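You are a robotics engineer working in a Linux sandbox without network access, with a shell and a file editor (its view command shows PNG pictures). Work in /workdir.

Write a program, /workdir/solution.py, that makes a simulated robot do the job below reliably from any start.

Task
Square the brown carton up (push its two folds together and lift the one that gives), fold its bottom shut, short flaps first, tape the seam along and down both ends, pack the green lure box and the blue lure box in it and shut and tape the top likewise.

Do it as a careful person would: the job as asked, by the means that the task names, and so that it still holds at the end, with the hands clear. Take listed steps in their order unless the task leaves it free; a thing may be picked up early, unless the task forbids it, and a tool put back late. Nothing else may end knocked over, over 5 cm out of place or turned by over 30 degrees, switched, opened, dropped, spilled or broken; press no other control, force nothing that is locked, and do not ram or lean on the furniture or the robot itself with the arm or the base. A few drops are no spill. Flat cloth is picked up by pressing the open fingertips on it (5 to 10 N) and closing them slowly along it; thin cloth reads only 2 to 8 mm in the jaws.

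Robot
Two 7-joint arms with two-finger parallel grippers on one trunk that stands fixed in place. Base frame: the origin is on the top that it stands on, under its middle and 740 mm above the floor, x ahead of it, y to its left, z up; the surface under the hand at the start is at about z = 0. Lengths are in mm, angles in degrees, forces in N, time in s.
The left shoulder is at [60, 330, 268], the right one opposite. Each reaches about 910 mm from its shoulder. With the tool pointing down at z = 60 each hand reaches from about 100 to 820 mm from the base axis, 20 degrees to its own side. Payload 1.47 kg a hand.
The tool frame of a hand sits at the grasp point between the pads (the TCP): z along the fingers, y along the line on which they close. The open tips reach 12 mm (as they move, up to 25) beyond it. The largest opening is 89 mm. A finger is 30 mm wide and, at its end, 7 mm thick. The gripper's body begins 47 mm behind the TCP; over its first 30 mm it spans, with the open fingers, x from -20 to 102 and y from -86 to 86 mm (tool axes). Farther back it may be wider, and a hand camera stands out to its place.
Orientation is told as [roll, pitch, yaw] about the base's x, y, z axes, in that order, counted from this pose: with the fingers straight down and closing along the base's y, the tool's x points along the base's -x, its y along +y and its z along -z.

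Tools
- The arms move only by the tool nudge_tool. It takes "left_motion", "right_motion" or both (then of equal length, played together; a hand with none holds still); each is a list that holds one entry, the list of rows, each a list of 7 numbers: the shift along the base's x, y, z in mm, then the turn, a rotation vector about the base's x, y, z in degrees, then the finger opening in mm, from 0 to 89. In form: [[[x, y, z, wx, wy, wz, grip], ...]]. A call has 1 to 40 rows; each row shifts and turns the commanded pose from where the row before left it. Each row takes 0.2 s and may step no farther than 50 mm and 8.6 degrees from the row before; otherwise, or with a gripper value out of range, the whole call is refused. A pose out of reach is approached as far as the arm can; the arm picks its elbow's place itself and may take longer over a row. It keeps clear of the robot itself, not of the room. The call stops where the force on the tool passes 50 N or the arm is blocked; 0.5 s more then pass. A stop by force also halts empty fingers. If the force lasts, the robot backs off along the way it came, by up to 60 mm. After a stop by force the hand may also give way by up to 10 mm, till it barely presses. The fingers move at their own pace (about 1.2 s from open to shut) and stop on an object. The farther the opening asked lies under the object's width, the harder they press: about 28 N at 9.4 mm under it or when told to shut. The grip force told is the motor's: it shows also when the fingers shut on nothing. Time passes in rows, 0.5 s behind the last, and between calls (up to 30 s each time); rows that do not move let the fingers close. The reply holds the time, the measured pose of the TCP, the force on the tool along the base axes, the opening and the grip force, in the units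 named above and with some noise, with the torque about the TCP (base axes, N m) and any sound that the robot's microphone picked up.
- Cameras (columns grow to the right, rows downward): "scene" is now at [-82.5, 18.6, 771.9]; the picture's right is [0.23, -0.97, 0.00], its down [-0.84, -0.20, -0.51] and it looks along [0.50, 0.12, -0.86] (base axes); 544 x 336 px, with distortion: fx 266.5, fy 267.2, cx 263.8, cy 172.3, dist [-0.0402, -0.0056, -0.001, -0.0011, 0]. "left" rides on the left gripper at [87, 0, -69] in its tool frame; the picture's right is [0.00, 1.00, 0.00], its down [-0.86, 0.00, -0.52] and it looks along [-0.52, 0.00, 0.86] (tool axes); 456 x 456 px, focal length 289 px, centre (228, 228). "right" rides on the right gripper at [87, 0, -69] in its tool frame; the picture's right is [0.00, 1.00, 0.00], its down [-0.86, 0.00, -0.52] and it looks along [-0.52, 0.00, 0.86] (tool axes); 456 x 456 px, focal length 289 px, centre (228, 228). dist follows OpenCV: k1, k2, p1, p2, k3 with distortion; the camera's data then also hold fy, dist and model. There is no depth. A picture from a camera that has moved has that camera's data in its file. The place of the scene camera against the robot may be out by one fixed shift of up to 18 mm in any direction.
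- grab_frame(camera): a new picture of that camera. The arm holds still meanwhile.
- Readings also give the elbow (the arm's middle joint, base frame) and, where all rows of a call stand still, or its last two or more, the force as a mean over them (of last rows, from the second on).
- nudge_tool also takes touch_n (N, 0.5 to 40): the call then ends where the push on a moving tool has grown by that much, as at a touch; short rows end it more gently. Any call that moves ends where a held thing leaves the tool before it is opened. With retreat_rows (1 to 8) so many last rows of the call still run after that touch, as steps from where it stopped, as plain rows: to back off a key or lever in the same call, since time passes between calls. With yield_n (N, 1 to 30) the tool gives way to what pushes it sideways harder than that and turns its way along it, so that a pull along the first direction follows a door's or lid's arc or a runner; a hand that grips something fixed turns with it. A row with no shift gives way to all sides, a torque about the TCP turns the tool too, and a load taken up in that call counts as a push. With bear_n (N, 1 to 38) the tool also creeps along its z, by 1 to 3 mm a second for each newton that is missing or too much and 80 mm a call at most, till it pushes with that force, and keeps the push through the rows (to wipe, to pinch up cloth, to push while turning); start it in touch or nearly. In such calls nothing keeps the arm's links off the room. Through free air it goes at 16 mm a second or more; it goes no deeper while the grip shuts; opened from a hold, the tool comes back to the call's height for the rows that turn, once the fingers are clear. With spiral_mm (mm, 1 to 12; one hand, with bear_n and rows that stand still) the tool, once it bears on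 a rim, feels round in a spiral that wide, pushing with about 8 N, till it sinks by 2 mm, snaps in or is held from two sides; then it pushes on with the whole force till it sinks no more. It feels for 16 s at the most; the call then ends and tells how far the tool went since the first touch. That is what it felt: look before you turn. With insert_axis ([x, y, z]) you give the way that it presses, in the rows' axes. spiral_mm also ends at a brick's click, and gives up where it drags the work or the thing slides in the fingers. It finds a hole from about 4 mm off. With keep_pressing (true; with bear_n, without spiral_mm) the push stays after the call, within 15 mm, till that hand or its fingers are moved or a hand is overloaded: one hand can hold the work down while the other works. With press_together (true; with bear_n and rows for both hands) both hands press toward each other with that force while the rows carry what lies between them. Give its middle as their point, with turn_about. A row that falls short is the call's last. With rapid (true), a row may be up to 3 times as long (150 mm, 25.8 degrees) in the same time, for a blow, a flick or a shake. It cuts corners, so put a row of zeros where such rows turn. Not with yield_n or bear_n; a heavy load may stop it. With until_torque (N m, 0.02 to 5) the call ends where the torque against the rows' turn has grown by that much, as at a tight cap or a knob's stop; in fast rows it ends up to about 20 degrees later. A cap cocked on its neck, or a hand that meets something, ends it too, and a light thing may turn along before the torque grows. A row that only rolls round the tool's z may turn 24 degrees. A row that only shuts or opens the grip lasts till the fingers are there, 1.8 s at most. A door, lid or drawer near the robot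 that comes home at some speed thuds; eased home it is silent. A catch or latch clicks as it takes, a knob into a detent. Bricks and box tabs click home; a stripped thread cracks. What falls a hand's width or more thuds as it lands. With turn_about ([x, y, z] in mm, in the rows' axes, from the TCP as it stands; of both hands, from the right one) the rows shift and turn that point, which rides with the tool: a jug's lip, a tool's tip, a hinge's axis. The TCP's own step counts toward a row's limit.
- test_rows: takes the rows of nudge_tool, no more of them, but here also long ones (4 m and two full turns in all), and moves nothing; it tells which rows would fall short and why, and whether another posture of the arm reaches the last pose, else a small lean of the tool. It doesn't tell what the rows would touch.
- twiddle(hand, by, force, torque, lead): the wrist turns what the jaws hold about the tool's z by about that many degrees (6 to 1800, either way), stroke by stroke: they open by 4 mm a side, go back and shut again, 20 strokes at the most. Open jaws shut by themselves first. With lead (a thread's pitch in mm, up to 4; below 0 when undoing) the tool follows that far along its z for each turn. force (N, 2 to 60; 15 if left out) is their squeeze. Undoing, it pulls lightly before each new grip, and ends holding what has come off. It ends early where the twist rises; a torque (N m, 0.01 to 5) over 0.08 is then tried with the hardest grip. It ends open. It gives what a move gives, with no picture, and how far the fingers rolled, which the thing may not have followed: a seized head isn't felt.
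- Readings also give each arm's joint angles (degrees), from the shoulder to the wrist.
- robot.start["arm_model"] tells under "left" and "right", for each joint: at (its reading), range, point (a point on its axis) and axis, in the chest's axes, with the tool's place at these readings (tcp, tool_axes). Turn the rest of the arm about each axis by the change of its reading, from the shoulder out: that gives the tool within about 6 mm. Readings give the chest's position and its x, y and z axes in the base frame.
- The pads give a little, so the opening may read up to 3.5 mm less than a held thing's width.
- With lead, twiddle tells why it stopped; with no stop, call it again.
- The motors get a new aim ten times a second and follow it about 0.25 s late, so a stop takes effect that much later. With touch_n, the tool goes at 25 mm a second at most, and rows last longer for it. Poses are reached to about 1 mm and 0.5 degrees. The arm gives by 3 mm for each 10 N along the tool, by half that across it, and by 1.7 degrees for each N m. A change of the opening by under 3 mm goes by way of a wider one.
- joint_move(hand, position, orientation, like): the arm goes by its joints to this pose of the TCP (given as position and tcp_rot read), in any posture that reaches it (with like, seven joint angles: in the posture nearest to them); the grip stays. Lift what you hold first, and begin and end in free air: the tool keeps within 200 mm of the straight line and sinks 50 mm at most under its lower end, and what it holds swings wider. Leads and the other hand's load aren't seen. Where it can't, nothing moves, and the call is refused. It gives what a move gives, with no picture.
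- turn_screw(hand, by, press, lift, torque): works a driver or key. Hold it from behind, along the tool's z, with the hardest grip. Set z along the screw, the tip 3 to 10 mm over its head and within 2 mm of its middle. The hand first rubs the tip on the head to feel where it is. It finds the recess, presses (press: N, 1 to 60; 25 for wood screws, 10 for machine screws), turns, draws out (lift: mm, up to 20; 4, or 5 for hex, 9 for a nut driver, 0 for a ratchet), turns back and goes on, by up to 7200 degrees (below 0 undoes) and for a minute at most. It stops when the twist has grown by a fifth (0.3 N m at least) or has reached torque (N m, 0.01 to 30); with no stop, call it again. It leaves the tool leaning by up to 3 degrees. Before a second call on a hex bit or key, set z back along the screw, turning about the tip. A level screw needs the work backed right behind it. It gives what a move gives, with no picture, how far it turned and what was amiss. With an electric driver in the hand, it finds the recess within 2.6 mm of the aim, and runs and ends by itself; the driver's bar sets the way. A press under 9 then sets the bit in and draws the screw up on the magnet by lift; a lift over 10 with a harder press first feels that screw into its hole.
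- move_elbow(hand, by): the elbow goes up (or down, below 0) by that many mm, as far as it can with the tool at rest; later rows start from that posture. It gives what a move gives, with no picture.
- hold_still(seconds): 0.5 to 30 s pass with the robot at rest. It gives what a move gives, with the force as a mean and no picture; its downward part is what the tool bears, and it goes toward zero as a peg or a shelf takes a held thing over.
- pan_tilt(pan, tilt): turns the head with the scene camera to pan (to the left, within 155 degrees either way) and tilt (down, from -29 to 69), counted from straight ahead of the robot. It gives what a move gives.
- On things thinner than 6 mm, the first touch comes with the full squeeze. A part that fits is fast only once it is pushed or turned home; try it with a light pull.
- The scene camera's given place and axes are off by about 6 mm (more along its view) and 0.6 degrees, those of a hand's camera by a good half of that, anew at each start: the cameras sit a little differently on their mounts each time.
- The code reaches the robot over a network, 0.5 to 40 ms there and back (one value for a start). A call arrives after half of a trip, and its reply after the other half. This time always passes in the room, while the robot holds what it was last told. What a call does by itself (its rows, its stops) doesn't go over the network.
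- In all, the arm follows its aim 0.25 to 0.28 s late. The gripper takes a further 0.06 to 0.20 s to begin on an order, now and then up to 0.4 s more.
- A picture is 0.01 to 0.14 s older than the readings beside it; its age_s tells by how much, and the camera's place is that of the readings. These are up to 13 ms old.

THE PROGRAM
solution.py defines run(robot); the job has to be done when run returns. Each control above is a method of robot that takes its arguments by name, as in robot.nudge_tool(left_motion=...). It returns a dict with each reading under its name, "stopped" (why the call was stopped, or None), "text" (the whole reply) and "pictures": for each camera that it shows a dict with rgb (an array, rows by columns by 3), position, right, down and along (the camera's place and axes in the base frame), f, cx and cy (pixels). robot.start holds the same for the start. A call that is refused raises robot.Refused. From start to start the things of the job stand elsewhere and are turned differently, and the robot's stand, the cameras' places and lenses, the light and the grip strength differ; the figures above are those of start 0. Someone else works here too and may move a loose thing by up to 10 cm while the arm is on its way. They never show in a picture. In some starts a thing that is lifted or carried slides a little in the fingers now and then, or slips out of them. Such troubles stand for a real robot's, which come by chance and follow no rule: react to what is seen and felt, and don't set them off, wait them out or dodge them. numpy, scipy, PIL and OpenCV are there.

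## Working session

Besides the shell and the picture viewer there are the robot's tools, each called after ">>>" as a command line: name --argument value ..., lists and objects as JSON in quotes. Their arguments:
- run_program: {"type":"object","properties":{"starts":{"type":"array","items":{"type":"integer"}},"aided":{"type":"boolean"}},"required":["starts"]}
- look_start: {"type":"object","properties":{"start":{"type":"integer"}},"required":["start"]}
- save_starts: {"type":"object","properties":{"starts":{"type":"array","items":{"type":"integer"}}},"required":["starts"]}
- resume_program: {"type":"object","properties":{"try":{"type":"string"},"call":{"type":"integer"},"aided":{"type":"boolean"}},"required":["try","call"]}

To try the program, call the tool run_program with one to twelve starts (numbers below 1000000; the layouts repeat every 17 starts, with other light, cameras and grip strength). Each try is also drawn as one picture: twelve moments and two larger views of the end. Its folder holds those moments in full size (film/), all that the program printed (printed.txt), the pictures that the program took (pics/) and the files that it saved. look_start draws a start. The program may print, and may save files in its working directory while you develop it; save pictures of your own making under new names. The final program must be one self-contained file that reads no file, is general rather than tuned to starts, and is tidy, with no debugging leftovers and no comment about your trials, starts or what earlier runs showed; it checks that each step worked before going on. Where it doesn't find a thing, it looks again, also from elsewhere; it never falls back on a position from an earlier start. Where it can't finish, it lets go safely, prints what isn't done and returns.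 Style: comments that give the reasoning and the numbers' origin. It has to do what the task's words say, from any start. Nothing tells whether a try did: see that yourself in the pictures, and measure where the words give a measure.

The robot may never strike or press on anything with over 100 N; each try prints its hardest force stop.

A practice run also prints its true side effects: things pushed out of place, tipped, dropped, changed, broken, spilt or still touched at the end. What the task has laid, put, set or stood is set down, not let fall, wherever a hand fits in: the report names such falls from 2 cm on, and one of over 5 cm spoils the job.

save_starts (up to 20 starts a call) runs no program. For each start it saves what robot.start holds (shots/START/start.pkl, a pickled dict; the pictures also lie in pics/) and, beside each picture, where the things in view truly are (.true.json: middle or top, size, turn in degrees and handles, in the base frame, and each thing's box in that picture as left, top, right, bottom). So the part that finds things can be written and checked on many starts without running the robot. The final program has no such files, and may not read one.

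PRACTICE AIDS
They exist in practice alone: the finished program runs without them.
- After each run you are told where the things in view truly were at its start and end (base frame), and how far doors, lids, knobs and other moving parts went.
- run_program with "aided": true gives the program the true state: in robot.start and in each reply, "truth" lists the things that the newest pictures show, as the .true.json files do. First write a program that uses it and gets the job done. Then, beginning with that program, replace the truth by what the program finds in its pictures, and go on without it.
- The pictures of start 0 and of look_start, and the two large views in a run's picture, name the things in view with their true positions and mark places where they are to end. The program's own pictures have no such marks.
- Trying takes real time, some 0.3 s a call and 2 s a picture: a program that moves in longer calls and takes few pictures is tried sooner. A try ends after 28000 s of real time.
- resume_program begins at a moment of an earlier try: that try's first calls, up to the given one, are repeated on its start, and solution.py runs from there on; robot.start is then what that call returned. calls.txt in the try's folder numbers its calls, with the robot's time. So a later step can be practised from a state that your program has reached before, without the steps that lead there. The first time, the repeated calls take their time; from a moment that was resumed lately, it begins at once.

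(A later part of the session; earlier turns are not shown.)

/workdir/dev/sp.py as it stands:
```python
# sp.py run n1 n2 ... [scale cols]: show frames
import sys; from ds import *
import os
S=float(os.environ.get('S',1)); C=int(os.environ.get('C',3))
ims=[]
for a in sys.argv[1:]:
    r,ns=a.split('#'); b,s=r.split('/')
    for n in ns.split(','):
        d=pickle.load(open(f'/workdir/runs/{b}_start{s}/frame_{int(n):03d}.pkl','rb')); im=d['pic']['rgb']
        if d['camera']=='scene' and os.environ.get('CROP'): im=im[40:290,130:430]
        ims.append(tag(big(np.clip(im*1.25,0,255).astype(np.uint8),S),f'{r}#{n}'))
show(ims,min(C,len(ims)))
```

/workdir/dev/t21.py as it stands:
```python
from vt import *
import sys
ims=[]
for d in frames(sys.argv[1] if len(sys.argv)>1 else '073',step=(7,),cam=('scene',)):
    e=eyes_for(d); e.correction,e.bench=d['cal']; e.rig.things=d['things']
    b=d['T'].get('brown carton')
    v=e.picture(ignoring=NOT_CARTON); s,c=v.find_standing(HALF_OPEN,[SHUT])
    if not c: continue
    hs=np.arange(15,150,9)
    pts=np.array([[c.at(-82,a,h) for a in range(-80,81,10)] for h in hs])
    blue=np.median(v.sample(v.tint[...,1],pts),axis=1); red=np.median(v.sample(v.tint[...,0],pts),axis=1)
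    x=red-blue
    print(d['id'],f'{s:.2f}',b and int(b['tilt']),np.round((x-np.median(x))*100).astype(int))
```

>>> run_program --starts '[37,38,45,46,47,48,49,50,51,52]' --aided true

```text
start 37: the program ran to its end; ended at 764 s after 426 calls; force stops 0; side effects: none; picture: runs/074_start37/film.png
truly, at the start (base frame, mm): green lure box middle [201.0, 44.0, 16.0], turned -157.0 degrees; brown carton inside top [87.0, -140.0, 79.0], turned -102.0 degrees; blue lure box middle [188.0, 212.0, 16.0], turned 109.0 degrees; yellow wiping cloth middle [581.0, 126.0, 22.0]; washing basket middle [622.0, 214.0, 25.0], turned -90.0 degrees; blue wiping cloth middle [623.0, 269.0, 21.0]; carton leaflet middle [550.0, -220.0, 133.0], turned -93.0 degrees; red sock middle [437.0, 313.0, 22.0]; brown carton back top flap middle [172.0, -312.0, 11.0], turned to 0.0 degrees (shut 90.0, open 0.0); brown carton front top flap middle [203.0, -165.0, 2.0], turned to 0.0 degrees (shut 90.0, open 0.0); brown carton left top flap middle [206.0, -130.0, 8.0], turned to 0.0 degrees (shut 90.0, open 0.0); red tape gun middle [239.0, -555.0, 29.0], turned 17.0 degrees; brown carton back wall middle [92.0, -295.0, 11.0], turned to 178.0 degrees (shut 90.0, open 0.0); brown carton left wall middle [130.0, -114.0, 8.0], turned to 2.0 degrees (shut 90.0, open 0.0)
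truly, at the end (base frame, mm): brown carton middle [377.0, -35.0, 45.0], turned -90.0 degrees; green lure box middle [299.0, -36.0, 24.0], turned 120.0 degrees; brown carton inside top [300.0, -35.0, 8.0], turned -90.0 degrees; blue lure box middle [235.0, 241.0, 16.0], turned 90.0 degrees; red tape gun middle [274.0, -509.0, 29.0], turned 14.0 degrees; red sock middle [437.0, 313.0, 22.0]; brown carton right top flap middle [300.0, -147.0, 123.0], turned to -0.0 degrees (shut 90.0, open 0.0); red sock middle [421.0, -720.0, 24.0]; carton leaflet middle [550.0, -221.0, 133.0], turned -93.0 degrees; brown carton left top flap middle [301.0, 76.0, 123.0], turned to 0.3 degrees (shut 90.0, open 0.0); teal t-shirt middle [626.0, -629.0, 39.0]; brown carton right wall middle [300.0, -147.0, 46.0], turned to 89.6 degrees (shut 90.0, open 0.0)
truly, parts that move: brown carton back top flap turns from 90 (shut) to 0 (open) degrees: 0 at the start, 0 to 3.5 on the way, 0.7 at the end; brown carton front top flap turns from 90 (shut) to 0 (open) degrees: 0 at the start, -1.9 to 6.7 on the way, 0.4 at the end; brown carton left top flap turns from 90 (shut) to 0 (open) degrees: 0 at the start, 0 to 0.4 on the way, 0.3 at the end; brown carton back wall turns from 90 (shut) to 0 (open) degrees: 178 at the start, 48.6 to 178 on the way, 90.4 at the end; brown carton left wall turns from 90 (shut) to 0 (open) degrees: 2 at the start, 2 to 131.4 on the way, 89.6 at the end; brown carton left bottom flap turns from 90 (shut) to 0 (open) degrees: 0 at the start, -6.1 to 145.8 on the way, 89.7 at the end; brown carton front bottom flap turns from 90 (shut) to 0 (open) degrees: 0 at the start, 0 to 90.3 on the way, 90 at the end; brown carton back bottom flap turns from 90 (shut)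 to 0 (open) degrees: 0 at the start, -1.1 to 90.3 on the way, 89.5 at the end
Could not slide the carton into place and set the head camera: the fingers landed on something beside the green lure box.
Could not slide the carton into place and set the head camera: stopped in row 3 (right hand): the held thing left the tool; the commanded pose is now the measured one.
Could not turn the carton over: ABORT at leg 2.
The carton is packed and taped.

start 38: the program ran to its end; ended at 690 s after 372 calls; force stops 0; side effects: none; picture: runs/074_start38/film.png
truly, at the start (base frame, mm): green lure box middle [215.0, 125.0, 16.0], turned -12.0 degrees; brown carton inside top [177.0, -76.0, 79.0], turned -80.0 degrees; blue lure box middle [106.0, 224.0, 16.0], turned 7.0 degrees; red sock middle [437.0, 363.0, 22.0]; yellow wiping cloth middle [581.0, 176.0, 22.0]; carton leaflet middle [551.0, -158.0, 133.0], turned -83.0 degrees; washing basket middle [622.0, 264.0, 25.0], turned -90.0 degrees; blue wiping cloth middle [623.0, 319.0, 21.0]; brown carton left top flap middle [284.0, -22.0, 8.0], turned to 0.0 degrees (shut 90.0, open 0.0); brown carton front top flap middle [294.0, -56.0, 2.0], turned to 0.0 degrees (shut 90.0, open 0.0); brown carton back top flap middle [319.0, -203.0, 11.0], turned to 0.0 degrees (shut 90.0, open 0.0); brown carton left wall middle [208.0, -35.0, 8.0], turned to 2.0 degrees (shut 90.0, open 0.0); brown carton back wall middle [239.0, -217.0, 11.0], turned to 178.0 degrees (shut 90.0, open 0.0); brown carton left bottom flap middle [131.0, -48.0, 8.0], turned to 0.0 degrees (shut 90.0, open 0.0); brown carton front bottom flap middle [133.0, -83.0, 2.0], turned to 0.0 degrees (shut 90.0, open 0.0); brown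 carton back bottom flap middle [159.0, -231.0, 11.0], turned to 0.0 degrees (shut 90.0, open 0.0)
truly, at the end (base frame, mm): brown carton middle [379.0, -34.0, 45.0], turned -90.0 degrees; green lure box middle [300.0, -32.0, 24.0], turned -59.0 degrees; brown carton inside top [301.0, -34.0, 9.0], turned -90.0 degrees; blue lure box middle [106.0, 224.0, 16.0], turned 7.0 degrees; red tape gun middle [224.0, -504.0, 29.0], turned 15.0 degrees; red sock middle [436.0, 363.0, 21.0]; red sock middle [421.0, -670.0, 24.0]; brown carton right top flap middle [303.0, -146.0, 123.0], turned to -0.0 degrees (shut 90.0, open 0.0); brown carton left top flap middle [302.0, 77.0, 123.0], turned to 0.3 degrees (shut 90.0, open 0.0); teal t-shirt middle [626.0, -579.0, 39.0]; shirt basket middle [622.0, -576.0, 35.0], turned -90.0 degrees; brown carton right wall middle [302.0, -146.0, 46.0], turned to 89.8 degrees (shut 90.0, open 0.0)
truly, parts that move: brown carton left top flap turns from 90 (shut) to 0 (open) degrees: 0 at the start, 0 to 0.4 on the way, 0.3 at the end; brown carton front top flap turns from 90 (shut) to 0 (open) degrees: 0 at the start, -1.6 to 5 on the way, 1.1 at the end; brown carton back top flap turns from 90 (shut) to 0 (open) degrees: 0 at the start, -0.6 to 3.7 on the way, 0.5 at the end; brown carton left wall turns from 90 (shut) to 0 (open) degrees: 2 at the start, 2 to 132 on the way, 89.8 at the end; brown carton back wall turns from 90 (shut) to 0 (open) degrees: 178 at the start, 48 to 178 on the way, 90.2 at the end; brown carton left bottom flap turns from 90 (shut) to 0 (open) degrees: 0 at the start, -5.9 to 146.8 on the way, 89.7 at the end; brown carton front bottom flap turns from 90 (shut) to 0 (open) degrees: 0 at the start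, 0 to 90.3 on the way, 89.9 at the end; brown carton back bottom flap turns from 90 (shut) to 0 (open) degrees: 0 at the start, -1.1 to 90.3 on the way, 89.3 at the end
Could not turn the carton over: ABORT at leg 3.
The carton is packed and taped.

start 45: the program ran to its end; ended at 703 s after 386 calls; force stops 0; side effects: none; picture: runs/074_start45/film.png
truly, at the start (base frame, mm): green lure box middle [227.0, 159.0, 16.0], turned 157.0 degrees; brown carton inside top [112.0, -88.0, 79.0], turned -114.0 degrees; blue lure box middle [273.0, 327.0, 16.0], turned 38.0 degrees; red sock middle [437.0, 363.0, 22.0]; carton leaflet middle [565.0, -162.0, 133.0], turned -87.0 degrees; blue wiping cloth middle [624.0, 318.0, 21.0]; yellow wiping cloth middle [581.0, 176.0, 22.0]; washing basket middle [622.0, 264.0, 25.0], turned -90.0 degrees; brown carton left top flap middle [231.0, -103.0, 8.0], turned to 0.0 degrees (shut 90.0, open 0.0); brown carton front top flap middle [220.0, -136.0, 2.0], turned to 0.0 degrees (shut 90.0, open 0.0); brown carton left wall middle [160.0, -71.0, 8.0], turned to 2.0 degrees (shut 90.0, open 0.0); brown carton left bottom flap middle [90.0, -40.0, 8.0], turned to 0.0 degrees (shut 90.0, open 0.0); brown carton back top flap middle [159.0, -273.0, 11.0], turned to 0.0 degrees (shut 90.0, open 0.0); brown carton front bottom flap middle [72.0, -70.0, 2.0], turned to 0.0 degrees (shut 90.0, open 0.0)
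truly, at the end (base frame, mm): brown carton middle [378.0, -35.0, 45.0], turned -90.0 degrees; green lure box middle [304.0, -32.0, 24.0], turned 120.0 degrees; brown carton inside top [301.0, -34.0, 9.0], turned -90.0 degrees; blue lure box middle [273.0, 327.0, 16.0], turned 38.0 degrees; red tape gun middle [265.0, -511.0, 29.0], turned 6.0 degrees; red sock middle [436.0, 362.0, 21.0]; red sock middle [420.0, -670.0, 24.0]; brown carton right top flap middle [302.0, -146.0, 123.0], turned to -0.0 degrees (shut 90.0, open 0.0); brown carton left top flap middle [303.0, 77.0, 123.0], turned to 0.2 degrees (shut 90.0, open 0.0); teal t-shirt middle [626.0, -580.0, 39.0]; shirt basket middle [622.0, -576.0, 35.0], turned -90.0 degrees; brown carton right wall middle [300.0, -146.0, 46.0], turned to 89.7 degrees (shut 90.0, open 0.0)
truly, parts that move: brown carton left top flap turns from 90 (shut) to 0 (open) degrees: 0 at the start, 0 to 0.4 on the way, 0.2 at the end; brown carton front top flap turns from 90 (shut) to 0 (open) degrees: 0 at the start, -1.3 to 5.6 on the way, 0.9 at the end; brown carton left wall turns from 90 (shut) to 0 (open) degrees: 2 at the start, 2 to 131.8 on the way, 89.7 at the end; brown carton left bottom flap turns from 90 (shut) to 0 (open) degrees: 0 at the start, -6.1 to 146.4 on the way, 89.7 at the end; brown carton back top flap turns from 90 (shut) to 0 (open) degrees: 0 at the start, -0.1 to 3 on the way, 0.8 at the end; brown carton front bottom flap turns from 90 (shut) to 0 (open) degrees: 0 at the start, 0 to 90.3 on the way, 90 at the end; brown carton right top flap turns from 90 (shut) to 0 (open) degrees: -0 at the start, -0 to -0 on the way, -0 at the end; brown carton back wall turns from 90 (shut) to 0 (open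) degrees: 178 at the start, 48.2 to 178 on the way, 90.3 at the end
Could not turn the carton over: ABORT at leg 3.
The carton is packed and taped.

start 46: the program ran to its end; ended at 681 s after 362 calls; force stops 0; side effects: none; picture: runs/074_start46/film.png
truly, at the start (base frame, mm): green lure box middle [311.0, 236.0, 16.0], turned -118.0 degrees; brown carton inside top [129.0, -136.0, 79.0], turned -67.0 degrees; blue lure box middle [183.0, 260.0, 16.0], turned 107.0 degrees; carton leaflet middle [584.0, -159.0, 133.0], turned -89.0 degrees; teal t-shirt middle [626.0, -580.0, 39.0]; shirt basket middle [622.0, -576.0, 35.0], turned -90.0 degrees; brown carton back top flap middle [297.0, -226.0, 11.0], turned to 0.0 degrees (shut 90.0, open 0.0); red sock middle [437.0, 363.0, 22.0]; yellow wiping cloth middle [581.0, 176.0, 22.0]; brown carton back wall middle [222.0, -259.0, 11.0], turned to 178.0 degrees (shut 90.0, open 0.0); blue wiping cloth middle [624.0, 318.0, 21.0]; washing basket middle [622.0, 264.0, 25.0], turned -90.0 degrees; red sock middle [420.0, -670.0, 24.0]; red tape gun middle [177.0, -525.0, 29.0], turned 1.0 degrees; brown carton front top flap middle [237.0, -89.0, 2.0], turned to 0.0 degrees (shut 90.0, open 0.0)
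truly, at the end (base frame, mm): brown carton middle [378.0, -35.0, 45.0], turned -90.0 degrees; green lure box middle [302.0, -37.0, 24.0], turned 120.0 degrees; brown carton inside top [301.0, -35.0, 9.0], turned -90.0 degrees; blue lure box middle [183.0, 260.0, 16.0], turned 107.0 degrees; red sock middle [437.0, 363.0, 21.0]; red tape gun middle [179.0, -525.0, 29.0], turned 1.0 degrees; red sock middle [420.0, -670.0, 24.0]; brown carton right top flap middle [302.0, -147.0, 123.0], turned to -0.0 degrees (shut 90.0, open 0.0); brown carton left top flap middle [303.0, 77.0, 123.0], turned to 0.2 degrees (shut 90.0, open 0.0); teal t-shirt middle [626.0, -580.0, 39.0]; shirt basket middle [622.0, -576.0, 35.0], turned -90.0 degrees; brown carton right wall middle [301.0, -147.0, 46.0], turned to 89.7 degrees (shut 90.0, open 0.0)
truly, parts that move: brown carton back top flap turns from 90 (shut) to 0 (open) degrees: 0 at the start, 0 to 3.6 on the way, 0.7 at the end; brown carton back wall turns from 90 (shut) to 0 (open) degrees: 178 at the start, 49.4 to 178 on the way, 90.3 at the end; brown carton front top flap turns from 90 (shut) to 0 (open) degrees: 0 at the start, -2 to 1.4 on the way, 0.2 at the end; brown carton left top flap turns from 90 (shut) to 0 (open) degrees: 0 at the start, 0 to 0.4 on the way, 0.2 at the end; brown carton left wall turns from 90 (shut) to 0 (open) degrees: 2 at the start, 2 to 130.6 on the way, 89.7 at the end; brown carton back bottom flap turns from 90 (shut) to 0 (open) degrees: 0 at the start, -1.2 to 90.3 on the way, 89.3 at the end; brown carton front bottom flap turns from 90 (shut) to 0 (open) degrees: 0 at the start, 0 to 90.3 on the way, 89.9 at the end; brown carton left bottom flap turns from 90 (shut) to 0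 (open) degrees: 0 at the start, -6.1 to 145.5 on the way, 89.7 at the end
Could not turn the carton over: ABORT at leg 3.
The carton is packed and taped.

start 47: the program ran to its end; ended at 797 s after 444 calls; force stops 0; side effects: none; picture: runs/074_start47/film.png
truly, at the start (base frame, mm): green lure box middle [299.0, 163.0, 16.0], turned 111.0 degrees; brown carton inside top [121.0, -77.0, 79.0], turned -73.0 degrees; blue lure box middle [111.0, 149.0, 16.0], turned -171.0 degrees; carton leaflet middle [583.0, -216.0, 133.0], turned -82.0 degrees; red sock middle [437.0, 313.0, 22.0]; brown carton back top flap middle [279.0, -184.0, 11.0], turned to 0.0 degrees (shut 90.0, open 0.0); brown carton front top flap middle [234.0, -41.0, 2.0], turned to 0.0 degrees (shut 90.0, open 0.0); yellow wiping cloth middle [581.0, 126.0, 22.0]; brown carton left top flap middle [220.0, -9.0, 8.0], turned to 0.0 degrees (shut 90.0, open 0.0); brown carton back wall middle [202.0, -208.0, 11.0], turned to 178.0 degrees (shut 90.0, open 0.0); blue wiping cloth middle [623.0, 269.0, 21.0]; washing basket middle [622.0, 214.0, 25.0], turned -90.0 degrees; brown carton left wall middle [146.0, -32.0, 8.0], turned to 2.0 degrees (shut 90.0, open 0.0); brown carton back bottom flap middle [124.0, -233.0, 11.0], turned to 0.0 degrees (shut 90.0, open 0.0)
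truly, at the end (base frame, mm): brown carton middle [378.0, -36.0, 45.0], turned -91.0 degrees; green lure box middle [300.0, -30.0, 24.0], turned 120.0 degrees; brown carton inside top [301.0, -35.0, 9.0], turned -91.0 degrees; blue lure box middle [114.0, 120.0, 16.0], turned -120.0 degrees; red tape gun middle [268.0, -514.0, 29.0], turned 10.0 degrees; red sock middle [437.0, 313.0, 22.0]; brown carton right top flap middle [301.0, -147.0, 123.0], turned to -0.0 degrees (shut 90.0, open 0.0); red sock middle [421.0, -720.0, 24.0]; brown carton left top flap middle [303.0, 77.0, 123.0], turned to 0.2 degrees (shut 90.0, open 0.0); carton leaflet middle [587.0, -217.0, 133.0], turned -83.0 degrees; teal t-shirt middle [626.0, -629.0, 39.0]; brown carton right wall middle [300.0, -147.0, 46.0], turned to 89.8 degrees (shut 90.0, open 0.0)
truly, parts that move: brown carton back top flap turns from 90 (shut) to 0 (open) degrees: 0 at the start, 0 to 3.3 on the way, 1 at the end; brown carton front top flap turns from 90 (shut) to 0 (open) degrees: 0 at the start, -1.5 to 4.6 on the way, 1.2 at the end; brown carton left top flap turns from 90 (shut) to 0 (open) degrees: 0 at the start, 0 to 0.4 on the way, 0.2 at the end; brown carton back wall turns from 90 (shut) to 0 (open) degrees: 178 at the start, 48.7 to 178 on the way, 90.2 at the end; brown carton left wall turns from 90 (shut) to 0 (open) degrees: 2 at the start, 2 to 131.3 on the way, 89.8 at the end; brown carton back bottom flap turns from 90 (shut) to 0 (open) degrees: 0 at the start, -1.1 to 90.3 on the way, 89.3 at the end; brown carton right top flap turns from 90 (shut) to 0 (open) degrees: -0 at the start, -0 to -0 on the way, -0 at the end; brown carton right wall turns from 90 (shut) to 0 (open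) degrees: 2 at the start, 2 to 131.3 on the way, 89.8 at the end
Could not turn the carton over: ABORT at leg 3.
Could not pack the green lure box: the fingers landed on something beside the green lure box.
Could not pack the green lure box: stopped in row 7 (right hand): the held thing left the tool; the commanded pose is now the measured one.
The carton is packed and taped.

start 48: the program ran to its end; ended at 699 s after 384 calls; force stops 0; side effects: none; picture: runs/074_start48/film.png
truly, at the start (base frame, mm): green lure box middle [220.0, 101.0, 16.0], turned -159.0 degrees; brown carton inside top [92.0, -118.0, 79.0], turned -103.0 degrees; blue lure box middle [291.0, 314.0, 16.0], turned -31.0 degrees; blue wiping cloth middle [624.0, 318.0, 21.0]; washing basket middle [622.0, 264.0, 25.0], turned -90.0 degrees; yellow wiping cloth middle [581.0, 176.0, 22.0]; red sock middle [437.0, 363.0, 22.0]; carton leaflet middle [589.0, -160.0, 133.0], turned -94.0 degrees; brown carton left top flap middle [211.0, -110.0, 8.0], turned to 0.0 degrees (shut 90.0, open 0.0); brown carton front top flap middle [207.0, -145.0, 2.0], turned to 0.0 degrees (shut 90.0, open 0.0); brown carton left wall middle [136.0, -92.0, 8.0], turned to 2.0 degrees (shut 90.0, open 0.0); brown carton back top flap middle [174.0, -291.0, 11.0], turned to 0.0 degrees (shut 90.0, open 0.0); brown carton left bottom flap middle [60.0, -75.0, 8.0], turned to 0.0 degrees (shut 90.0, open 0.0); brown carton back wall middle [95.0, -273.0, 11.0], turned to 178.0 degrees (shut 90.0, open 0.0)
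truly, at the end (base frame, mm): brown carton middle [378.0, -35.0, 45.0], turned -91.0 degrees; green lure box middle [301.0, -43.0, 24.0], turned 120.0 degrees; brown carton inside top [301.0, -34.0, 9.0], turned -91.0 degrees; blue lure box middle [261.0, 315.0, 16.0], turned 0.0 degrees; red tape gun middle [270.0, -510.0, 29.0], turned 13.0 degrees; red sock middle [437.0, 363.0, 22.0]; red sock middle [420.0, -670.0, 24.0]; brown carton right top flap middle [301.0, -147.0, 123.0], turned to 0.0 degrees (shut 90.0, open 0.0); brown carton left top flap middle [303.0, 77.0, 123.0], turned to 0.2 degrees (shut 90.0, open 0.0); teal t-shirt middle [626.0, -580.0, 39.0]; shirt basket middle [622.0, -576.0, 35.0], turned -90.0 degrees; brown carton right wall middle [300.0, -147.0, 46.0], turned to 89.4 degrees (shut 90.0, open 0.0)
truly, parts that move: brown carton left top flap turns from 90 (shut) to 0 (open) degrees: 0 at the start, 0 to 0.4 on the way, 0.2 at the end; brown carton front top flap turns from 90 (shut) to 0 (open) degrees: 0 at the start, -1.8 to 1.7 on the way, 0.8 at the end; brown carton left wall turns from 90 (shut) to 0 (open) degrees: 2 at the start, 2 to 130.8 on the way, 89.4 at the end; brown carton back top flap turns from 90 (shut) to 0 (open) degrees: 0 at the start, 0 to 3.4 on the way, 0.3 at the end; brown carton left bottom flap turns from 90 (shut) to 0 (open) degrees: 0 at the start, -6.2 to 146.1 on the way, 89.7 at the end; brown carton back wall turns from 90 (shut) to 0 (open) degrees: 178 at the start, 49.1 to 178 on the way, 90.6 at the end; brown carton front bottom flap turns from 90 (shut) to 0 (open) degrees: 0 at the start, 0 to 90.3 on the way, 90 at the end; brown carton back bottom flap turns from 90 (shut) to 0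 (open) degrees: 0 at the start, -1.2 to 90.3 on the way, 89.4 at the end
Could not turn the carton over: ABORT at leg 4.
The carton is packed and taped.

start 49: the program ran to its end; ended at 621 s after 331 calls; force stops 0; side effects: none; picture: runs/074_start49/film.png
truly, at the start (base frame, mm): green lure box middle [254.0, 130.0, 16.0], turned 178.0 degrees; brown carton inside top [122.0, -149.0, 79.0], turned -98.0 degrees; blue lure box middle [240.0, 268.0, 16.0], turned 136.0 degrees; brown carton left top flap middle [240.0, -131.0, 8.0], turned to 0.0 degrees (shut 90.0, open 0.0); brown carton front top flap middle [239.0, -167.0, 2.0], turned to 0.0 degrees (shut 90.0, open 0.0); carton leaflet middle [610.0, -163.0, 133.0], turned -94.0 degrees; brown carton left wall middle [164.0, -120.0, 8.0], turned to 2.0 degrees (shut 90.0, open 0.0); brown carton back top flap middle [217.0, -315.0, 11.0], turned to 0.0 degrees (shut 90.0, open 0.0); red sock middle [437.0, 363.0, 22.0]; yellow wiping cloth middle [581.0, 176.0, 22.0]; brown carton back wall middle [136.0, -303.0, 11.0], turned to 178.0 degrees (shut 90.0, open 0.0); brown carton left bottom flap middle [87.0, -109.0, 8.0], turned to 0.0 degrees (shut 90.0, open 0.0); brown carton front bottom flap middle [78.0, -143.0, 2.0], turned to 0.0 degrees (shut 90.0, open 0.0); washing basket middle [622.0, 264.0, 25.0], turned -90.0 degrees; blue wiping cloth middle [623.0, 319.0, 21.0]; brown carton back bottom flap middle [56.0, -291.0, 11.0], turned to 0.0 degrees (shut 90.0, open 0.0)
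truly, at the end (base frame, mm): brown carton middle [363.0, -32.0, 45.0], turned -89.0 degrees; green lure box middle [286.0, -45.0, 24.0], turned -60.0 degrees; brown carton inside top [286.0, -33.0, 8.0], turned -89.0 degrees; blue lure box middle [270.0, 315.0, 16.0], turned 180.0 degrees; red tape gun middle [271.0, -508.0, 29.0], turned 12.0 degrees; red sock middle [437.0, 363.0, 22.0]; red sock middle [421.0, -670.0, 24.0]; brown carton right top flap middle [288.0, -146.0, 123.0], turned to -0.0 degrees (shut 90.0, open 0.0); brown carton left top flap middle [285.0, 78.0, 123.0], turned to 0.3 degrees (shut 90.0, open 0.0); teal t-shirt middle [626.0, -579.0, 39.0]; shirt basket middle [622.0, -576.0, 35.0], turned -90.0 degrees
truly, parts that move: brown carton left top flap turns from 90 (shut) to 0 (open) degrees: 0 at the start, 0 to 0.4 on the way, 0.3 at the end; brown carton front top flap turns from 90 (shut) to 0 (open) degrees: 0 at the start, -1.7 to 1.4 on the way, -1.2 at the end; brown carton left wall turns from 90 (shut) to 0 (open) degrees: 2 at the start, 2 to 129.9 on the way, 89 at the end; brown carton back top flap turns from 90 (shut) to 0 (open) degrees: 0 at the start, 0 to 3.2 on the way, 0.5 at the end; brown carton back wall turns from 90 (shut) to 0 (open) degrees: 178 at the start, 50.1 to 178 on the way, 91 at the end; brown carton left bottom flap turns from 90 (shut) to 0 (open) degrees: 0 at the start, -6 to 146.8 on the way, 89.8 at the end; brown carton front bottom flap turns from 90 (shut) to 0 (open) degrees: 0 at the start, 0 to 90.3 on the way, 90.1 at the end; brown carton back bottom flap turns from 90 (shut) to 0 (open) degrees: 0 at the start, 0 to 90.3 on the way, 89.7 at the end
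Could not turn the carton over: ABORT at leg 5.
The carton is packed and taped.

start 50: the program ran to its end; ended at 624 s after 321 calls; force stops 0; side effects: none; picture: runs/074_start50/film.png
truly, at the start (base frame, mm): green lure box middle [129.0, 113.0, 16.0], turned -36.0 degrees; brown carton inside top [117.0, -91.0, 79.0], turned -107.0 degrees; blue lure box middle [299.0, 316.0, 16.0], turned -98.0 degrees; carton leaflet middle [556.0, -166.0, 133.0], turned -92.0 degrees; red sock middle [437.0, 363.0, 22.0]; brown carton left top flap middle [237.0, -92.0, 8.0], turned to 0.0 degrees (shut 90.0, open 0.0); brown carton front top flap middle [230.0, -126.0, 2.0], turned to 0.0 degrees (shut 90.0, open 0.0); yellow wiping cloth middle [581.0, 176.0, 22.0]; blue wiping cloth middle [623.0, 319.0, 21.0]; washing basket middle [622.0, 264.0, 25.0], turned -90.0 degrees; brown carton left wall middle [163.0, -69.0, 8.0], turned to 2.0 degrees (shut 90.0, open 0.0); brown carton back top flap middle [186.0, -269.0, 11.0], turned to 0.0 degrees (shut 90.0, open 0.0); brown carton back wall middle [108.0, -245.0, 11.0], turned to 178.0 degrees (shut 90.0, open 0.0); brown carton left bottom flap middle [89.0, -46.0, 8.0], turned to 0.0 degrees (shut 90.0, open 0.0); brown carton front bottom flap middle [75.0, -78.0, 2.0], turned to 0.0 degrees (shut 90.0, open 0.0)
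truly, at the end (base frame, mm): brown carton middle [370.0, -34.0, 45.0], turned -90.0 degrees; green lure box middle [292.0, -25.0, 24.0], turned -58.0 degrees; brown carton inside top [293.0, -34.0, 8.0], turned -90.0 degrees; blue lure box middle [265.0, 316.0, 16.0], turned -151.0 degrees; red tape gun middle [189.0, -503.0, 29.0], turned 12.0 degrees; red sock middle [437.0, 363.0, 22.0]; red sock middle [421.0, -670.0, 24.0]; brown carton right top flap middle [294.0, -146.0, 123.0], turned to -0.0 degrees (shut 90.0, open 0.0); brown carton left top flap middle [293.0, 78.0, 123.0], turned to 0.3 degrees (shut 90.0, open 0.0); teal t-shirt middle [626.0, -579.0, 39.0]; shirt basket middle [622.0, -576.0, 35.0], turned -90.0 degrees
truly, parts that move: brown carton left top flap turns from 90 (shut) to 0 (open) degrees: 0 at the start, 0 to 0.4 on the way, 0.3 at the end; brown carton front top flap turns from 90 (shut) to 0 (open) degrees: 0 at the start, -1.6 to 1.6 on the way, 0.9 at the end; brown carton left wall turns from 90 (shut) to 0 (open) degrees: 2 at the start, 2 to 131.5 on the way, 89.8 at the end; brown carton back top flap turns from 90 (shut) to 0 (open) degrees: 0 at the start, 0 to 3.8 on the way, 0.7 at the end; brown carton back wall turns from 90 (shut) to 0 (open) degrees: 178 at the start, 48.5 to 178 on the way, 90.2 at the end; brown carton left bottom flap turns from 90 (shut) to 0 (open) degrees: 0 at the start, -6.1 to 146.6 on the way, 89.9 at the end; brown carton front bottom flap turns from 90 (shut) to 0 (open) degrees: 0 at the start, 0 to 90.3 on the way, 90.2 at the end; brown carton right top flap turns from 90 (shut) to 0 (open) degrees: -0 at the start, -0 to -0 on the way, -0 at the end
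Could not turn the carton over: ABORT at leg 5.
The carton is packed and taped.

start 51: the program ran to its end; ended at 749 s after 411 calls; force stops 0; side effects: none; picture: runs/074_start51/film.png
truly, at the start (base frame, mm): green lure box middle [296.0, 145.0, 16.0], turned 12.0 degrees; brown carton inside top [203.0, -73.0, 79.0], turned -3.0 degrees; blue lure box middle [223.0, 287.0, 16.0], turned 149.0 degrees; red sock middle [437.0, 363.0, 22.0]; carton leaflet middle [585.0, -163.0, 133.0], turned -86.0 degrees; blue wiping cloth middle [624.0, 318.0, 21.0]; yellow wiping cloth middle [581.0, 176.0, 22.0]; washing basket middle [622.0, 264.0, 25.0], turned -90.0 degrees; brown carton back bottom flap middle [350.0, -125.0, 11.0], turned to 0.0 degrees (shut 90.0, open 0.0); red tape gun middle [189.0, -512.0, 29.0], turned 12.0 degrees; brown carton back top flap middle [358.0, 38.0, 11.0], turned to 0.0 degrees (shut 90.0, open 0.0); brown carton right top flap middle [393.0, 32.0, 4.0], turned to -0.0 degrees (shut 90.0, open 0.0); teal t-shirt middle [626.0, -580.0, 39.0]; brown carton back wall middle [354.0, -43.0, 11.0], turned to 178.0 degrees (shut 90.0, open 0.0); shirt basket middle [622.0, -576.0, 35.0], turned -90.0 degrees; brown carton front bottom flap middle [200.0, -117.0, 2.0], turned to 0.0 degrees (shut 90.0, open 0.0)
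truly, at the end (base frame, mm): brown carton middle [380.0, -35.0, 45.0], turned -90.0 degrees; green lure box middle [307.0, -42.0, 24.0], turned -59.0 degrees; brown carton inside top [302.0, -35.0, 9.0], turned -90.0 degrees; blue lure box middle [266.0, 316.0, 16.0], turned 180.0 degrees; red tape gun middle [190.0, -511.0, 29.0], turned 12.0 degrees; red sock middle [437.0, 363.0, 21.0]; red sock middle [420.0, -670.0, 24.0]; brown carton right top flap middle [303.0, -147.0, 123.0], turned to 0.0 degrees (shut 90.0, open 0.0); brown carton left top flap middle [304.0, 76.0, 123.0], turned to 0.2 degrees (shut 90.0, open 0.0); teal t-shirt middle [626.0, -580.0, 39.0]; shirt basket middle [622.0, -576.0, 35.0], turned -90.0 degrees; brown carton right wall middle [302.0, -147.0, 46.0], turned to 89.7 degrees (shut 90.0, open 0.0)
truly, parts that move: brown carton back bottom flap turns from 90 (shut) to 0 (open) degrees: 0 at the start, -1.2 to 90.3 on the way, 89.3 at the end; brown carton back top flap turns from 90 (shut) to 0 (open) degrees: 0 at the start, -0.6 to 3.5 on the way, 0.7 at the end; brown carton right top flap turns from 90 (shut) to 0 (open) degrees: -0 at the start, -0 to -0 on the way, 0 at the end; brown carton back wall turns from 90 (shut) to 0 (open) degrees: 178 at the start, 48.3 to 178 on the way, 90.3 at the end; brown carton front bottom flap turns from 90 (shut) to 0 (open) degrees: 0 at the start, 0 to 90.3 on the way, 90 at the end; brown carton left bottom flap turns from 90 (shut) to 0 (open) degrees: 0 at the start, -6 to 146.6 on the way, 89.7 at the end; brown carton left wall turns from 90 (shut) to 0 (open) degrees: 2 at the start, 2 to 131.7 on the way, 89.7 at the end; brown carton right bottom flap turns from 90 (shut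) to 0 (open) degrees: -0 at the start, -0.2 to 149 on the way, 89.7 at the end
Could not turn the carton over: ABORT at leg 3.
The carton is packed and taped.

start 52: the program ran to its end; ended at 806 s after 441 calls; force stops 0; side effects: none; picture: runs/074_start52/film.png
truly, at the start (base frame, mm): green lure box middle [79.0, 181.0, 16.0], turned 120.0 degrees; brown carton inside top [190.0, -74.0, 79.0], turned -63.0 degrees; blue lure box middle [270.0, 210.0, 16.0], turned -160.0 degrees; red sock middle [437.0, 363.0, 22.0]; yellow wiping cloth middle [581.0, 176.0, 22.0]; carton leaflet middle [569.0, -143.0, 133.0], turned -90.0 degrees; blue wiping cloth middle [624.0, 318.0, 21.0]; brown carton right top flap middle [377.0, -186.0, 4.0], turned to -0.0 degrees (shut 90.0, open 0.0); washing basket middle [622.0, 264.0, 25.0], turned -90.0 degrees; brown carton right wall middle [308.0, -221.0, 4.0], turned to 2.0 degrees (shut 90.0, open 0.0); brown carton back top flap middle [364.0, -153.0, 11.0], turned to 0.0 degrees (shut 90.0, open 0.0); brown carton back wall middle [292.0, -190.0, 11.0], turned to 178.0 degrees (shut 90.0, open 0.0); brown carton back bottom flap middle [220.0, -227.0, 11.0], turned to 0.0 degrees (shut 90.0, open 0.0); red tape gun middle [214.0, -524.0, 29.0], turned 13.0 degrees; teal t-shirt middle [626.0, -580.0, 39.0]; shirt basket middle [622.0, -576.0, 35.0], turned -90.0 degrees
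truly, at the end (base frame, mm): green lure box middle [91.0, 109.0, 16.0], turned 120.0 degrees; brown carton inside top [228.0, -34.0, 79.0], turned -90.0 degrees; blue lure box middle [264.0, 313.0, 16.0], turned -150.0 degrees; red tape gun middle [217.0, -528.0, 29.0], turned 13.0 degrees; red sock middle [437.0, 363.0, 22.0]; red sock middle [420.0, -670.0, 24.0]; brown carton right top flap middle [343.0, -145.0, 79.0], turned to 1.4 degrees (shut 90.0, open 0.0); teal t-shirt middle [626.0, -580.0, 39.0]; brown carton right wall middle [266.0, -146.0, 79.0], turned to 89.8 degrees (shut 90.0, open 0.0); shirt basket middle [622.0, -576.0, 35.0], turned -90.0 degrees; brown carton left wall middle [264.0, 78.0, 79.0], turned to 89.8 degrees (shut 90.0, open 0.0); brown carton left top flap middle [342.0, 77.0, 79.0], turned to 1.4 degrees (shut 90.0, open 0.0)
truly, parts that move: brown carton right top flap turns from 90 (shut) to 0 (open) degrees: -0 at the start, -0 to 2.7 on the way, 1.4 at the end; brown carton right wall turns from 90 (shut) to 0 (open) degrees: 2 at the start, 2 to 130.7 on the way, 89.8 at the end; brown carton back top flap turns from 90 (shut) to 0 (open) degrees: 0 at the start, 0 to 3.9 on the way, 0.9 at the end; brown carton back wall turns from 90 (shut) to 0 (open) degrees: 178 at the start, 49.3 to 178 on the way, 90.2 at the end; brown carton back bottom flap turns from 90 (shut) to 0 (open) degrees: 0 at the start, -1.2 to 90.3 on the way, 89.3 at the end; brown carton front top flap turns from 90 (shut) to 0 (open) degrees: 0 at the start, -2.5 to 1.4 on the way, 1.3 at the end; brown carton front bottom flap turns from 90 (shut) to 0 (open) degrees: 0 at the start, 0 to 90.3 on the way, 90 at the end; brown carton right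 bottom flap turns from 90 (shut) to 0 (open) degrees: -0 at the start, -0.8 to 147.1 on the way, 89.9 at the end
Could not turn the carton over: ABORT at leg 4.
Could not pack the green lure box: the left hand cannot reach [434. 128. 153.].
Could not pack the green lure box: the left hand cannot reach [433. 128. 153.].
Could not pack the green lure box: the lure box has landed on something.
Could not pack the green lure box: the lure box has landed on something.
Could not pack the green lure box: the lure box has landed on something.
Not done: pack the green lure box
```

```bash
cd /workdir/dev; grep -h 'on_side' -B3 ../runs/074_start52/log.txt | cut -c1-150 | tail -14; python3 t21.py 074 | grep -v ' 90 \[' | awk '{k=substr($1,1,6); n[k]++; if (k=="074/52" || n[k]%4==0) print; }' | cut -c1-110
```

```text
#283 540s pic scene blue@[264,313,16]y-150t0 green@[79,181,16]y120t0 redt@[217,-528,29]y13t0
   > taped 000000000000000000000
#284 540s pic scene blue@[264,313,16]y-150t0 green@[79,181,16]y120t0 redt@[217,-528,29]y13t0
   > on_side False
074/37#343 0.94 None [-10   0  -1  -2   4  21  31  31  38  43  18  -1  -2  -4  -5]
074/37#370 0.94 None [-10   0   0   0   6  15  19  24  28  31  18   0  -3  -2  -2]
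074/38#275 0.90 None [-16  -2   0  -2   2  24  41  46  48  52  26   0  -4  -4  -6]
074/38#302 0.89 None [-15  -2  -1   0   6  20  30  33  40  44  20  -1  -3  -5  -4]
074/38#333 0.90 89 [-28   0   2   2   3   3   2   0  -3   0   1  -1  -2  -2  -1]
074/38#337 0.91 89 [-28  -2   0   1   2   3   1   0  -4   0   2   0  -1   0  -1]
074/45#309 0.93 None [-14  -6  -5  -3   3  21  34  38  42  43  24   0  -8  -8  -8]
074/45#335 0.92 None [-20  -7  -4  -4   0  11  20  26  29  30  17   0  -6  -7  -8]
074/45#364 0.91 89 [-18   0   2   2   3   3   1  -1  -4   0   1  -1  -1  -1  -2]
074/45#368 0.91 89 [-17  -1   2   3   3   3   3  -1  -3   2   1  -1   0   0  -1]
074/46#282 0.94 None [-12  -4  -4  -3   0  17  34  36  43  47  36   1  -6  -7  -6]
074/46#309 0.94 None [-12  -6  -5  -4   0  10  15  21  25  31  20   0  -7  -9 -10]
074/46#339 0.93 89 [-7 -1  3  6  2  2  2  0 -5 -1  4 -1  0 -1 -1]
074/46#343 0.93 89 [-7  1  3  3  2  2  1  0 -4 -2  4 -1  0 -1 -1]
074/47#322 0.94 None [-8  0 -1 -1  4 25 33 35 39 44 18 -1 -4 -4 -6]
074/47#354 0.93 None [-10  -3  -3  -4   1  13  22  23  29  34  21   0  -4  -5  -5]
074/47#386 0.92 89 [-18   0   2   2   2   2   1   0  -3  -2   1  -2  -2  -2  -3]
074/47#390 0.92 89 [-18   0   2   1   2   2   2   0  -3  -1   1  -1   0   0  -2]
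074/48#302 0.92 None [-13  -3  -3  -3   2  23  39  43  46  49  30   0  -6  -6  -7]
074/48#331 0.92 None [-26  -6  -5  -5   0  12  20  22  27  31  24   1  -8  -8  -9]
074/48#361 0.91 89 [-27  -3   2   1   3   2   3   1  -3   0   0   0   0   0  -1]
074/48#365 0.91 89 [-30  -2   2   3   2   3   2  -1  -5   0   2   0  -1  -1  -2]
074/51#330 0.94 None [-2 -2 -2 -3  2 22 34 33 37 46 31  0 -4 -4 -5]
074/51#358 0.96 None [ 2  0 -2 -4 -3  7 17 17 20 31 22 -3 -6 -7 -7]
074/51#388 0.94 89 [-10   0   2   1   2   3   1   0  -4   0   2  -2  -2  -2  -2]
074/51#392 0.94 89 [-12   0   2   1   1   2   1   0  -3  -2   3  -2  -2  -1  -2]
074/52#249 0.83 None [-38 -29  -8  -2  -1  -2  -1   1   0   0   0   0   0   0   0]
074/52#280 0.86 None [-27   0  13  38  52  36  21  33  -3  -5  -2   0   0   0   0]
074/52#281 0.87 None [-31  -3   9  34  51  37  21  32  -1  -5  -2  -1  -1   0   0]
074/52#282 0.86 None [-32  -5   8  32  51  38  20  27   0  -6  -2   0   0   0   0]
074/52#283 0.86 None [-29  -2  12  37  55  36  21  34  -3  -4  -2  -1   0   0   0]
074/52#284 0.86 None [-34  -5   9  33  52  40  20  31   1  -6  -2  -1   0   0   0]
```

```bash
cd /workdir/dev; for s in 37 47; do grep -B9 -A10 -m1 'landed on something beside' ../runs/074_start$s/log.txt | cut -c1-170; echo; done
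```

```text
#33 48s pic scene blue@[235,241,16]y90t0 brown@[123,-148,2]y-102t0 green@[201,44,16]y-157t0 redt@[239,-555,29]y17t0
   > find_lure green (0.84 [210.5  43.6  16. ] y23.0)
   > plan_lure green (22.62 right y23.0 0 ([ 70. 120.  36.] ..))
#34 52s nudge R [ 345 -478  345] F[ 0.1 -0.7  0. ] w79.9   
#35 54s joint R [210  44 156] F[-0.1  0.2 -0.7] w79.9 q[ 16 -11  50 137  11  50  36]   
#36 54s pic right blue@[235,241,16]y90t0 brown@[123,-148,2]y-102t0 bw:178.0 green@[201,44,16]y-157t0
   > lure_below right ([199.7  43.4  16. ] y23.0)
#37 56s nudge R [200  44  81] F[-0.9 -0.4 -0.9] w79.9   
#38 58s nudge R [199  43  47] F[-0.9  0.4  1.7] w80.3 {'touch_n': 6} STOP row 9 (right hand): the force on the tool changed by as much as  
TROUBLE the fingers landed on something beside the green lure box ['fold, across = self.place_flat()', 'self.make_room([flat_block(*place) for place in self.drag_wa']
#39 58s pic scene blue@[235,241,16]y90t0 brown@[123,-148,2]y-102t0 bw:178.0 green@[292,16,16]y-158t0
#40 61s nudge R [200  43 296] F[-0.1  0.2  0.6] w80.3   
#41 64s joint R [ 345 -478  344] F[0.2 1.3 0. ] w80.0 q[ 15 -38 -30 126 -17  86  -7]   
===== 1 slide the carton into place and set the head camera call 41
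#42 64s pic scene blue@[235,241,16]y90t0 brown@[123,-148,2]y-102t0 green@[292,16,16]y-158t0 redt@[239,-555,29]y17t0
   > find_lying (0.93 [155.4 -40.1   0. ] y76.6 1.90)
#43 64s pic scene blue@[235,241,16]y90t0 brown@[123,-148,2]y-102t0 green@[292,16,16]y-158t0 redt@[239,-555,29]y17t0
   > find_lure green (0.82 [302.3  17.2  16. ] y23.0)
#44 64s pic scene blue@[235,241,16]y90t0 brown@[123,-148,2]y-102t0 green@[292,16,16]y-158t0 redt@[239,-555,29]y17t0
   > find_lure blue (0.84 [253.7 247.8  16. ] y90.0)

#392 710s pic scene blue@[114,120,16]y-120t0 brown@[378,-36,45]y-91t89 green@[267,315,16]y-180t0 redt@[268,-514,29]y10t0
   > find_lure green (0.80 [263.3 316.8  16. ] y2.0)
   > plan_lure green (17.26 left y-178.0 0 ([299.6 -43.   44. ] ..))
#393 716s nudge L [302 446 331] F[-0.3  0.3  0.1] w80.3   
#394 719s joint L [270 317 156] F[-1.  -0.2 -0.2] w80.3 q[  62  -82  -49  165  -49   92 -127]   
#395 719s pic left blue@[114,120,16]y-120t0 brown@[378,-36,45]y-91t89 bw:90.2 fbf:89.9 green@[267,315,16]y-180t0 lbf:89.7 redt@[268,-514,29]y10t0
   > lure_below left ([263.3 316.8  16. ] y0.0)
#396 720s nudge L [262 318  78] F[0.4 0.  0.2] w80.3   
#397 723s nudge L [264 316  47] F[ 0.  -0.4  2.3] w80.3 {'touch_n': 6} STOP row 9 (left hand): the force on the tool changed by as much as w 
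TROUBLE the fingers landed on something beside the green lure box ["('turn the carton over', self.turn_over), ('pack the green l", 'hand = self.carry_lure(name, plan, 190
#398 723s pic scene blue@[114,120,16]y-120t0 brown@[378,-36,45]y-91t89 bw:90.2 fbf:89.9 green@[236,259,16]y180t0 lbf:89.7 redt@[268,-514,29]y10t0
#399 726s nudge L [264 315 296] F[0.6 0.4 0.4] w80.3   
#400 729s joint L [301 446 330] F[ 0.6  0.  -0.3] w80.3 q[ 32 -56 -34 133 -27  96   7]   
===== 8 pack the green lure box call 400
#401 729s pic scene blue@[114,120,16]y-120t0 brown@[378,-36,45]y-91t89 green@[236,259,16]y180t0 redt@[268,-514,29]y10t0
   > find_standing (0.92 [299.6 -36.9] y90.1 skew1.0 (0, 0, 0))
#402 729s pic scene blue@[114,120,16]y-120t0 brown@[378,-36,45]y-91t89 green@[236,259,16]y180t0 redt@[268,-514,29]y10t0
#403 732s joint L [261 -37 296] F[ 0.8 -0.5 -0.4] w80.3 q[ 35 -24  34 132 -18  57  77]   
#404 732s pic left bbf:89.3 blue@[114,120,16]y-120t0 brown@[378,-36,45]y-91t89 bw:90.2 fbf:89.9 green@[236,259,16]y180t0 lbf:89.7 rbf:89.7 redt@[268,-514,29]y10t0
#405 735s joint L [302 445 331] F[-0.9  0.5  0.3] w80.3 q[ 35 -57 -34 133 -28  97   9]   
```

```bash
cd /workdir/dev; W=150 ./lg 074/52 262 284 | grep -v 'nudge\| L \[' | head -30; CROP=1 S=1.6 C=3 python3 sp.py "074/52#249,282" "074/46#282"; for s in 37 38 45 46 47 48 49 50 51 52; do awk -v s=$s '/^===== 1/{p=1} p&&/pic scene/{l=$0} p&&/find_lure/&&n<2{n++; c=$3; match(l,c "@[^ ]*"); printf "%s %s %s | ", substr(l,RSTART,RLENGTH), $5,$6 $7} END{print s}' ../runs/074_start$s/log.txt; done
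```

```text
#277 536s R [ 353 -222 280] F[0.3 0.6 0.3] w59.5 
#278 538s joint R [ 345 -478 345] F[-0.5 -0.4 -0.4] w59.5 q[ 14 -38 -29 126 -17 86 -7] 
===== 7 turn the carton over call 279
#280 540s pic scene 
 > find_lure green (0.75 [ 69.9 180.5 16. ] y120.0)
#281 540s pic scene 
 > find_lure blue (0.86 [264.5 316.7 16. ] y31.0)
#282 540s pic scene 
 > find_standing (0.86 [417.2 -41.6] y88.2 skew7.2 (90, 90, 90))
#283 540s pic scene 
 > taped 000000000000000000000
#284 540s pic scene 
 > on_side False
===== 8 pack the green lure box call 284
green@[201,44,16]y-157t0 [210.6 43.816. | blue@[188,212,16]y109t0 [200.9 217.416. | 37
green@[215,125,16]y-12t0 [208.9 121.216. | blue@[106,224,16]y7t0 [ 97.7220.1 | 38
green@[227,159,16]y157t0 [214.8 167.616. | blue@[273,327,16]y38t0 [259.5 332.816. | 45
green@[311,236,16]y-118t0 [318. 239.816. | blue@[183,260,16]y107t0 [189.4 268.816. | 46
green@[299,163,16]y111t0 [282.3 164.516. | blue@[111,149,16]y-171t0 [108.3 156.216. | 47
green@[220,101,16]y-159t0 [229.9 105.616. | blue@[291,314,16]y-31t0 [296.2 304.516. | 48
green@[254,130,16]y178t0 [252.9 138.716. | blue@[240,268,16]y136t0 [239.6 286.316. | 49
green@[129,113,16]y-36t0 [118.6 110.816. | blue@[299,316,16]y-98t0 [263.3 307.816. | 50
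green@[296,145,16]y12t0 [296. 146.116. | blue@[223,287,16]y149t0 [221.7 286.516. | 51
green@[79,181,16]y120t0 [ 64.9179.6 | blue@[270,210,16]y-160t0 [265.4 210.316. | 52
```

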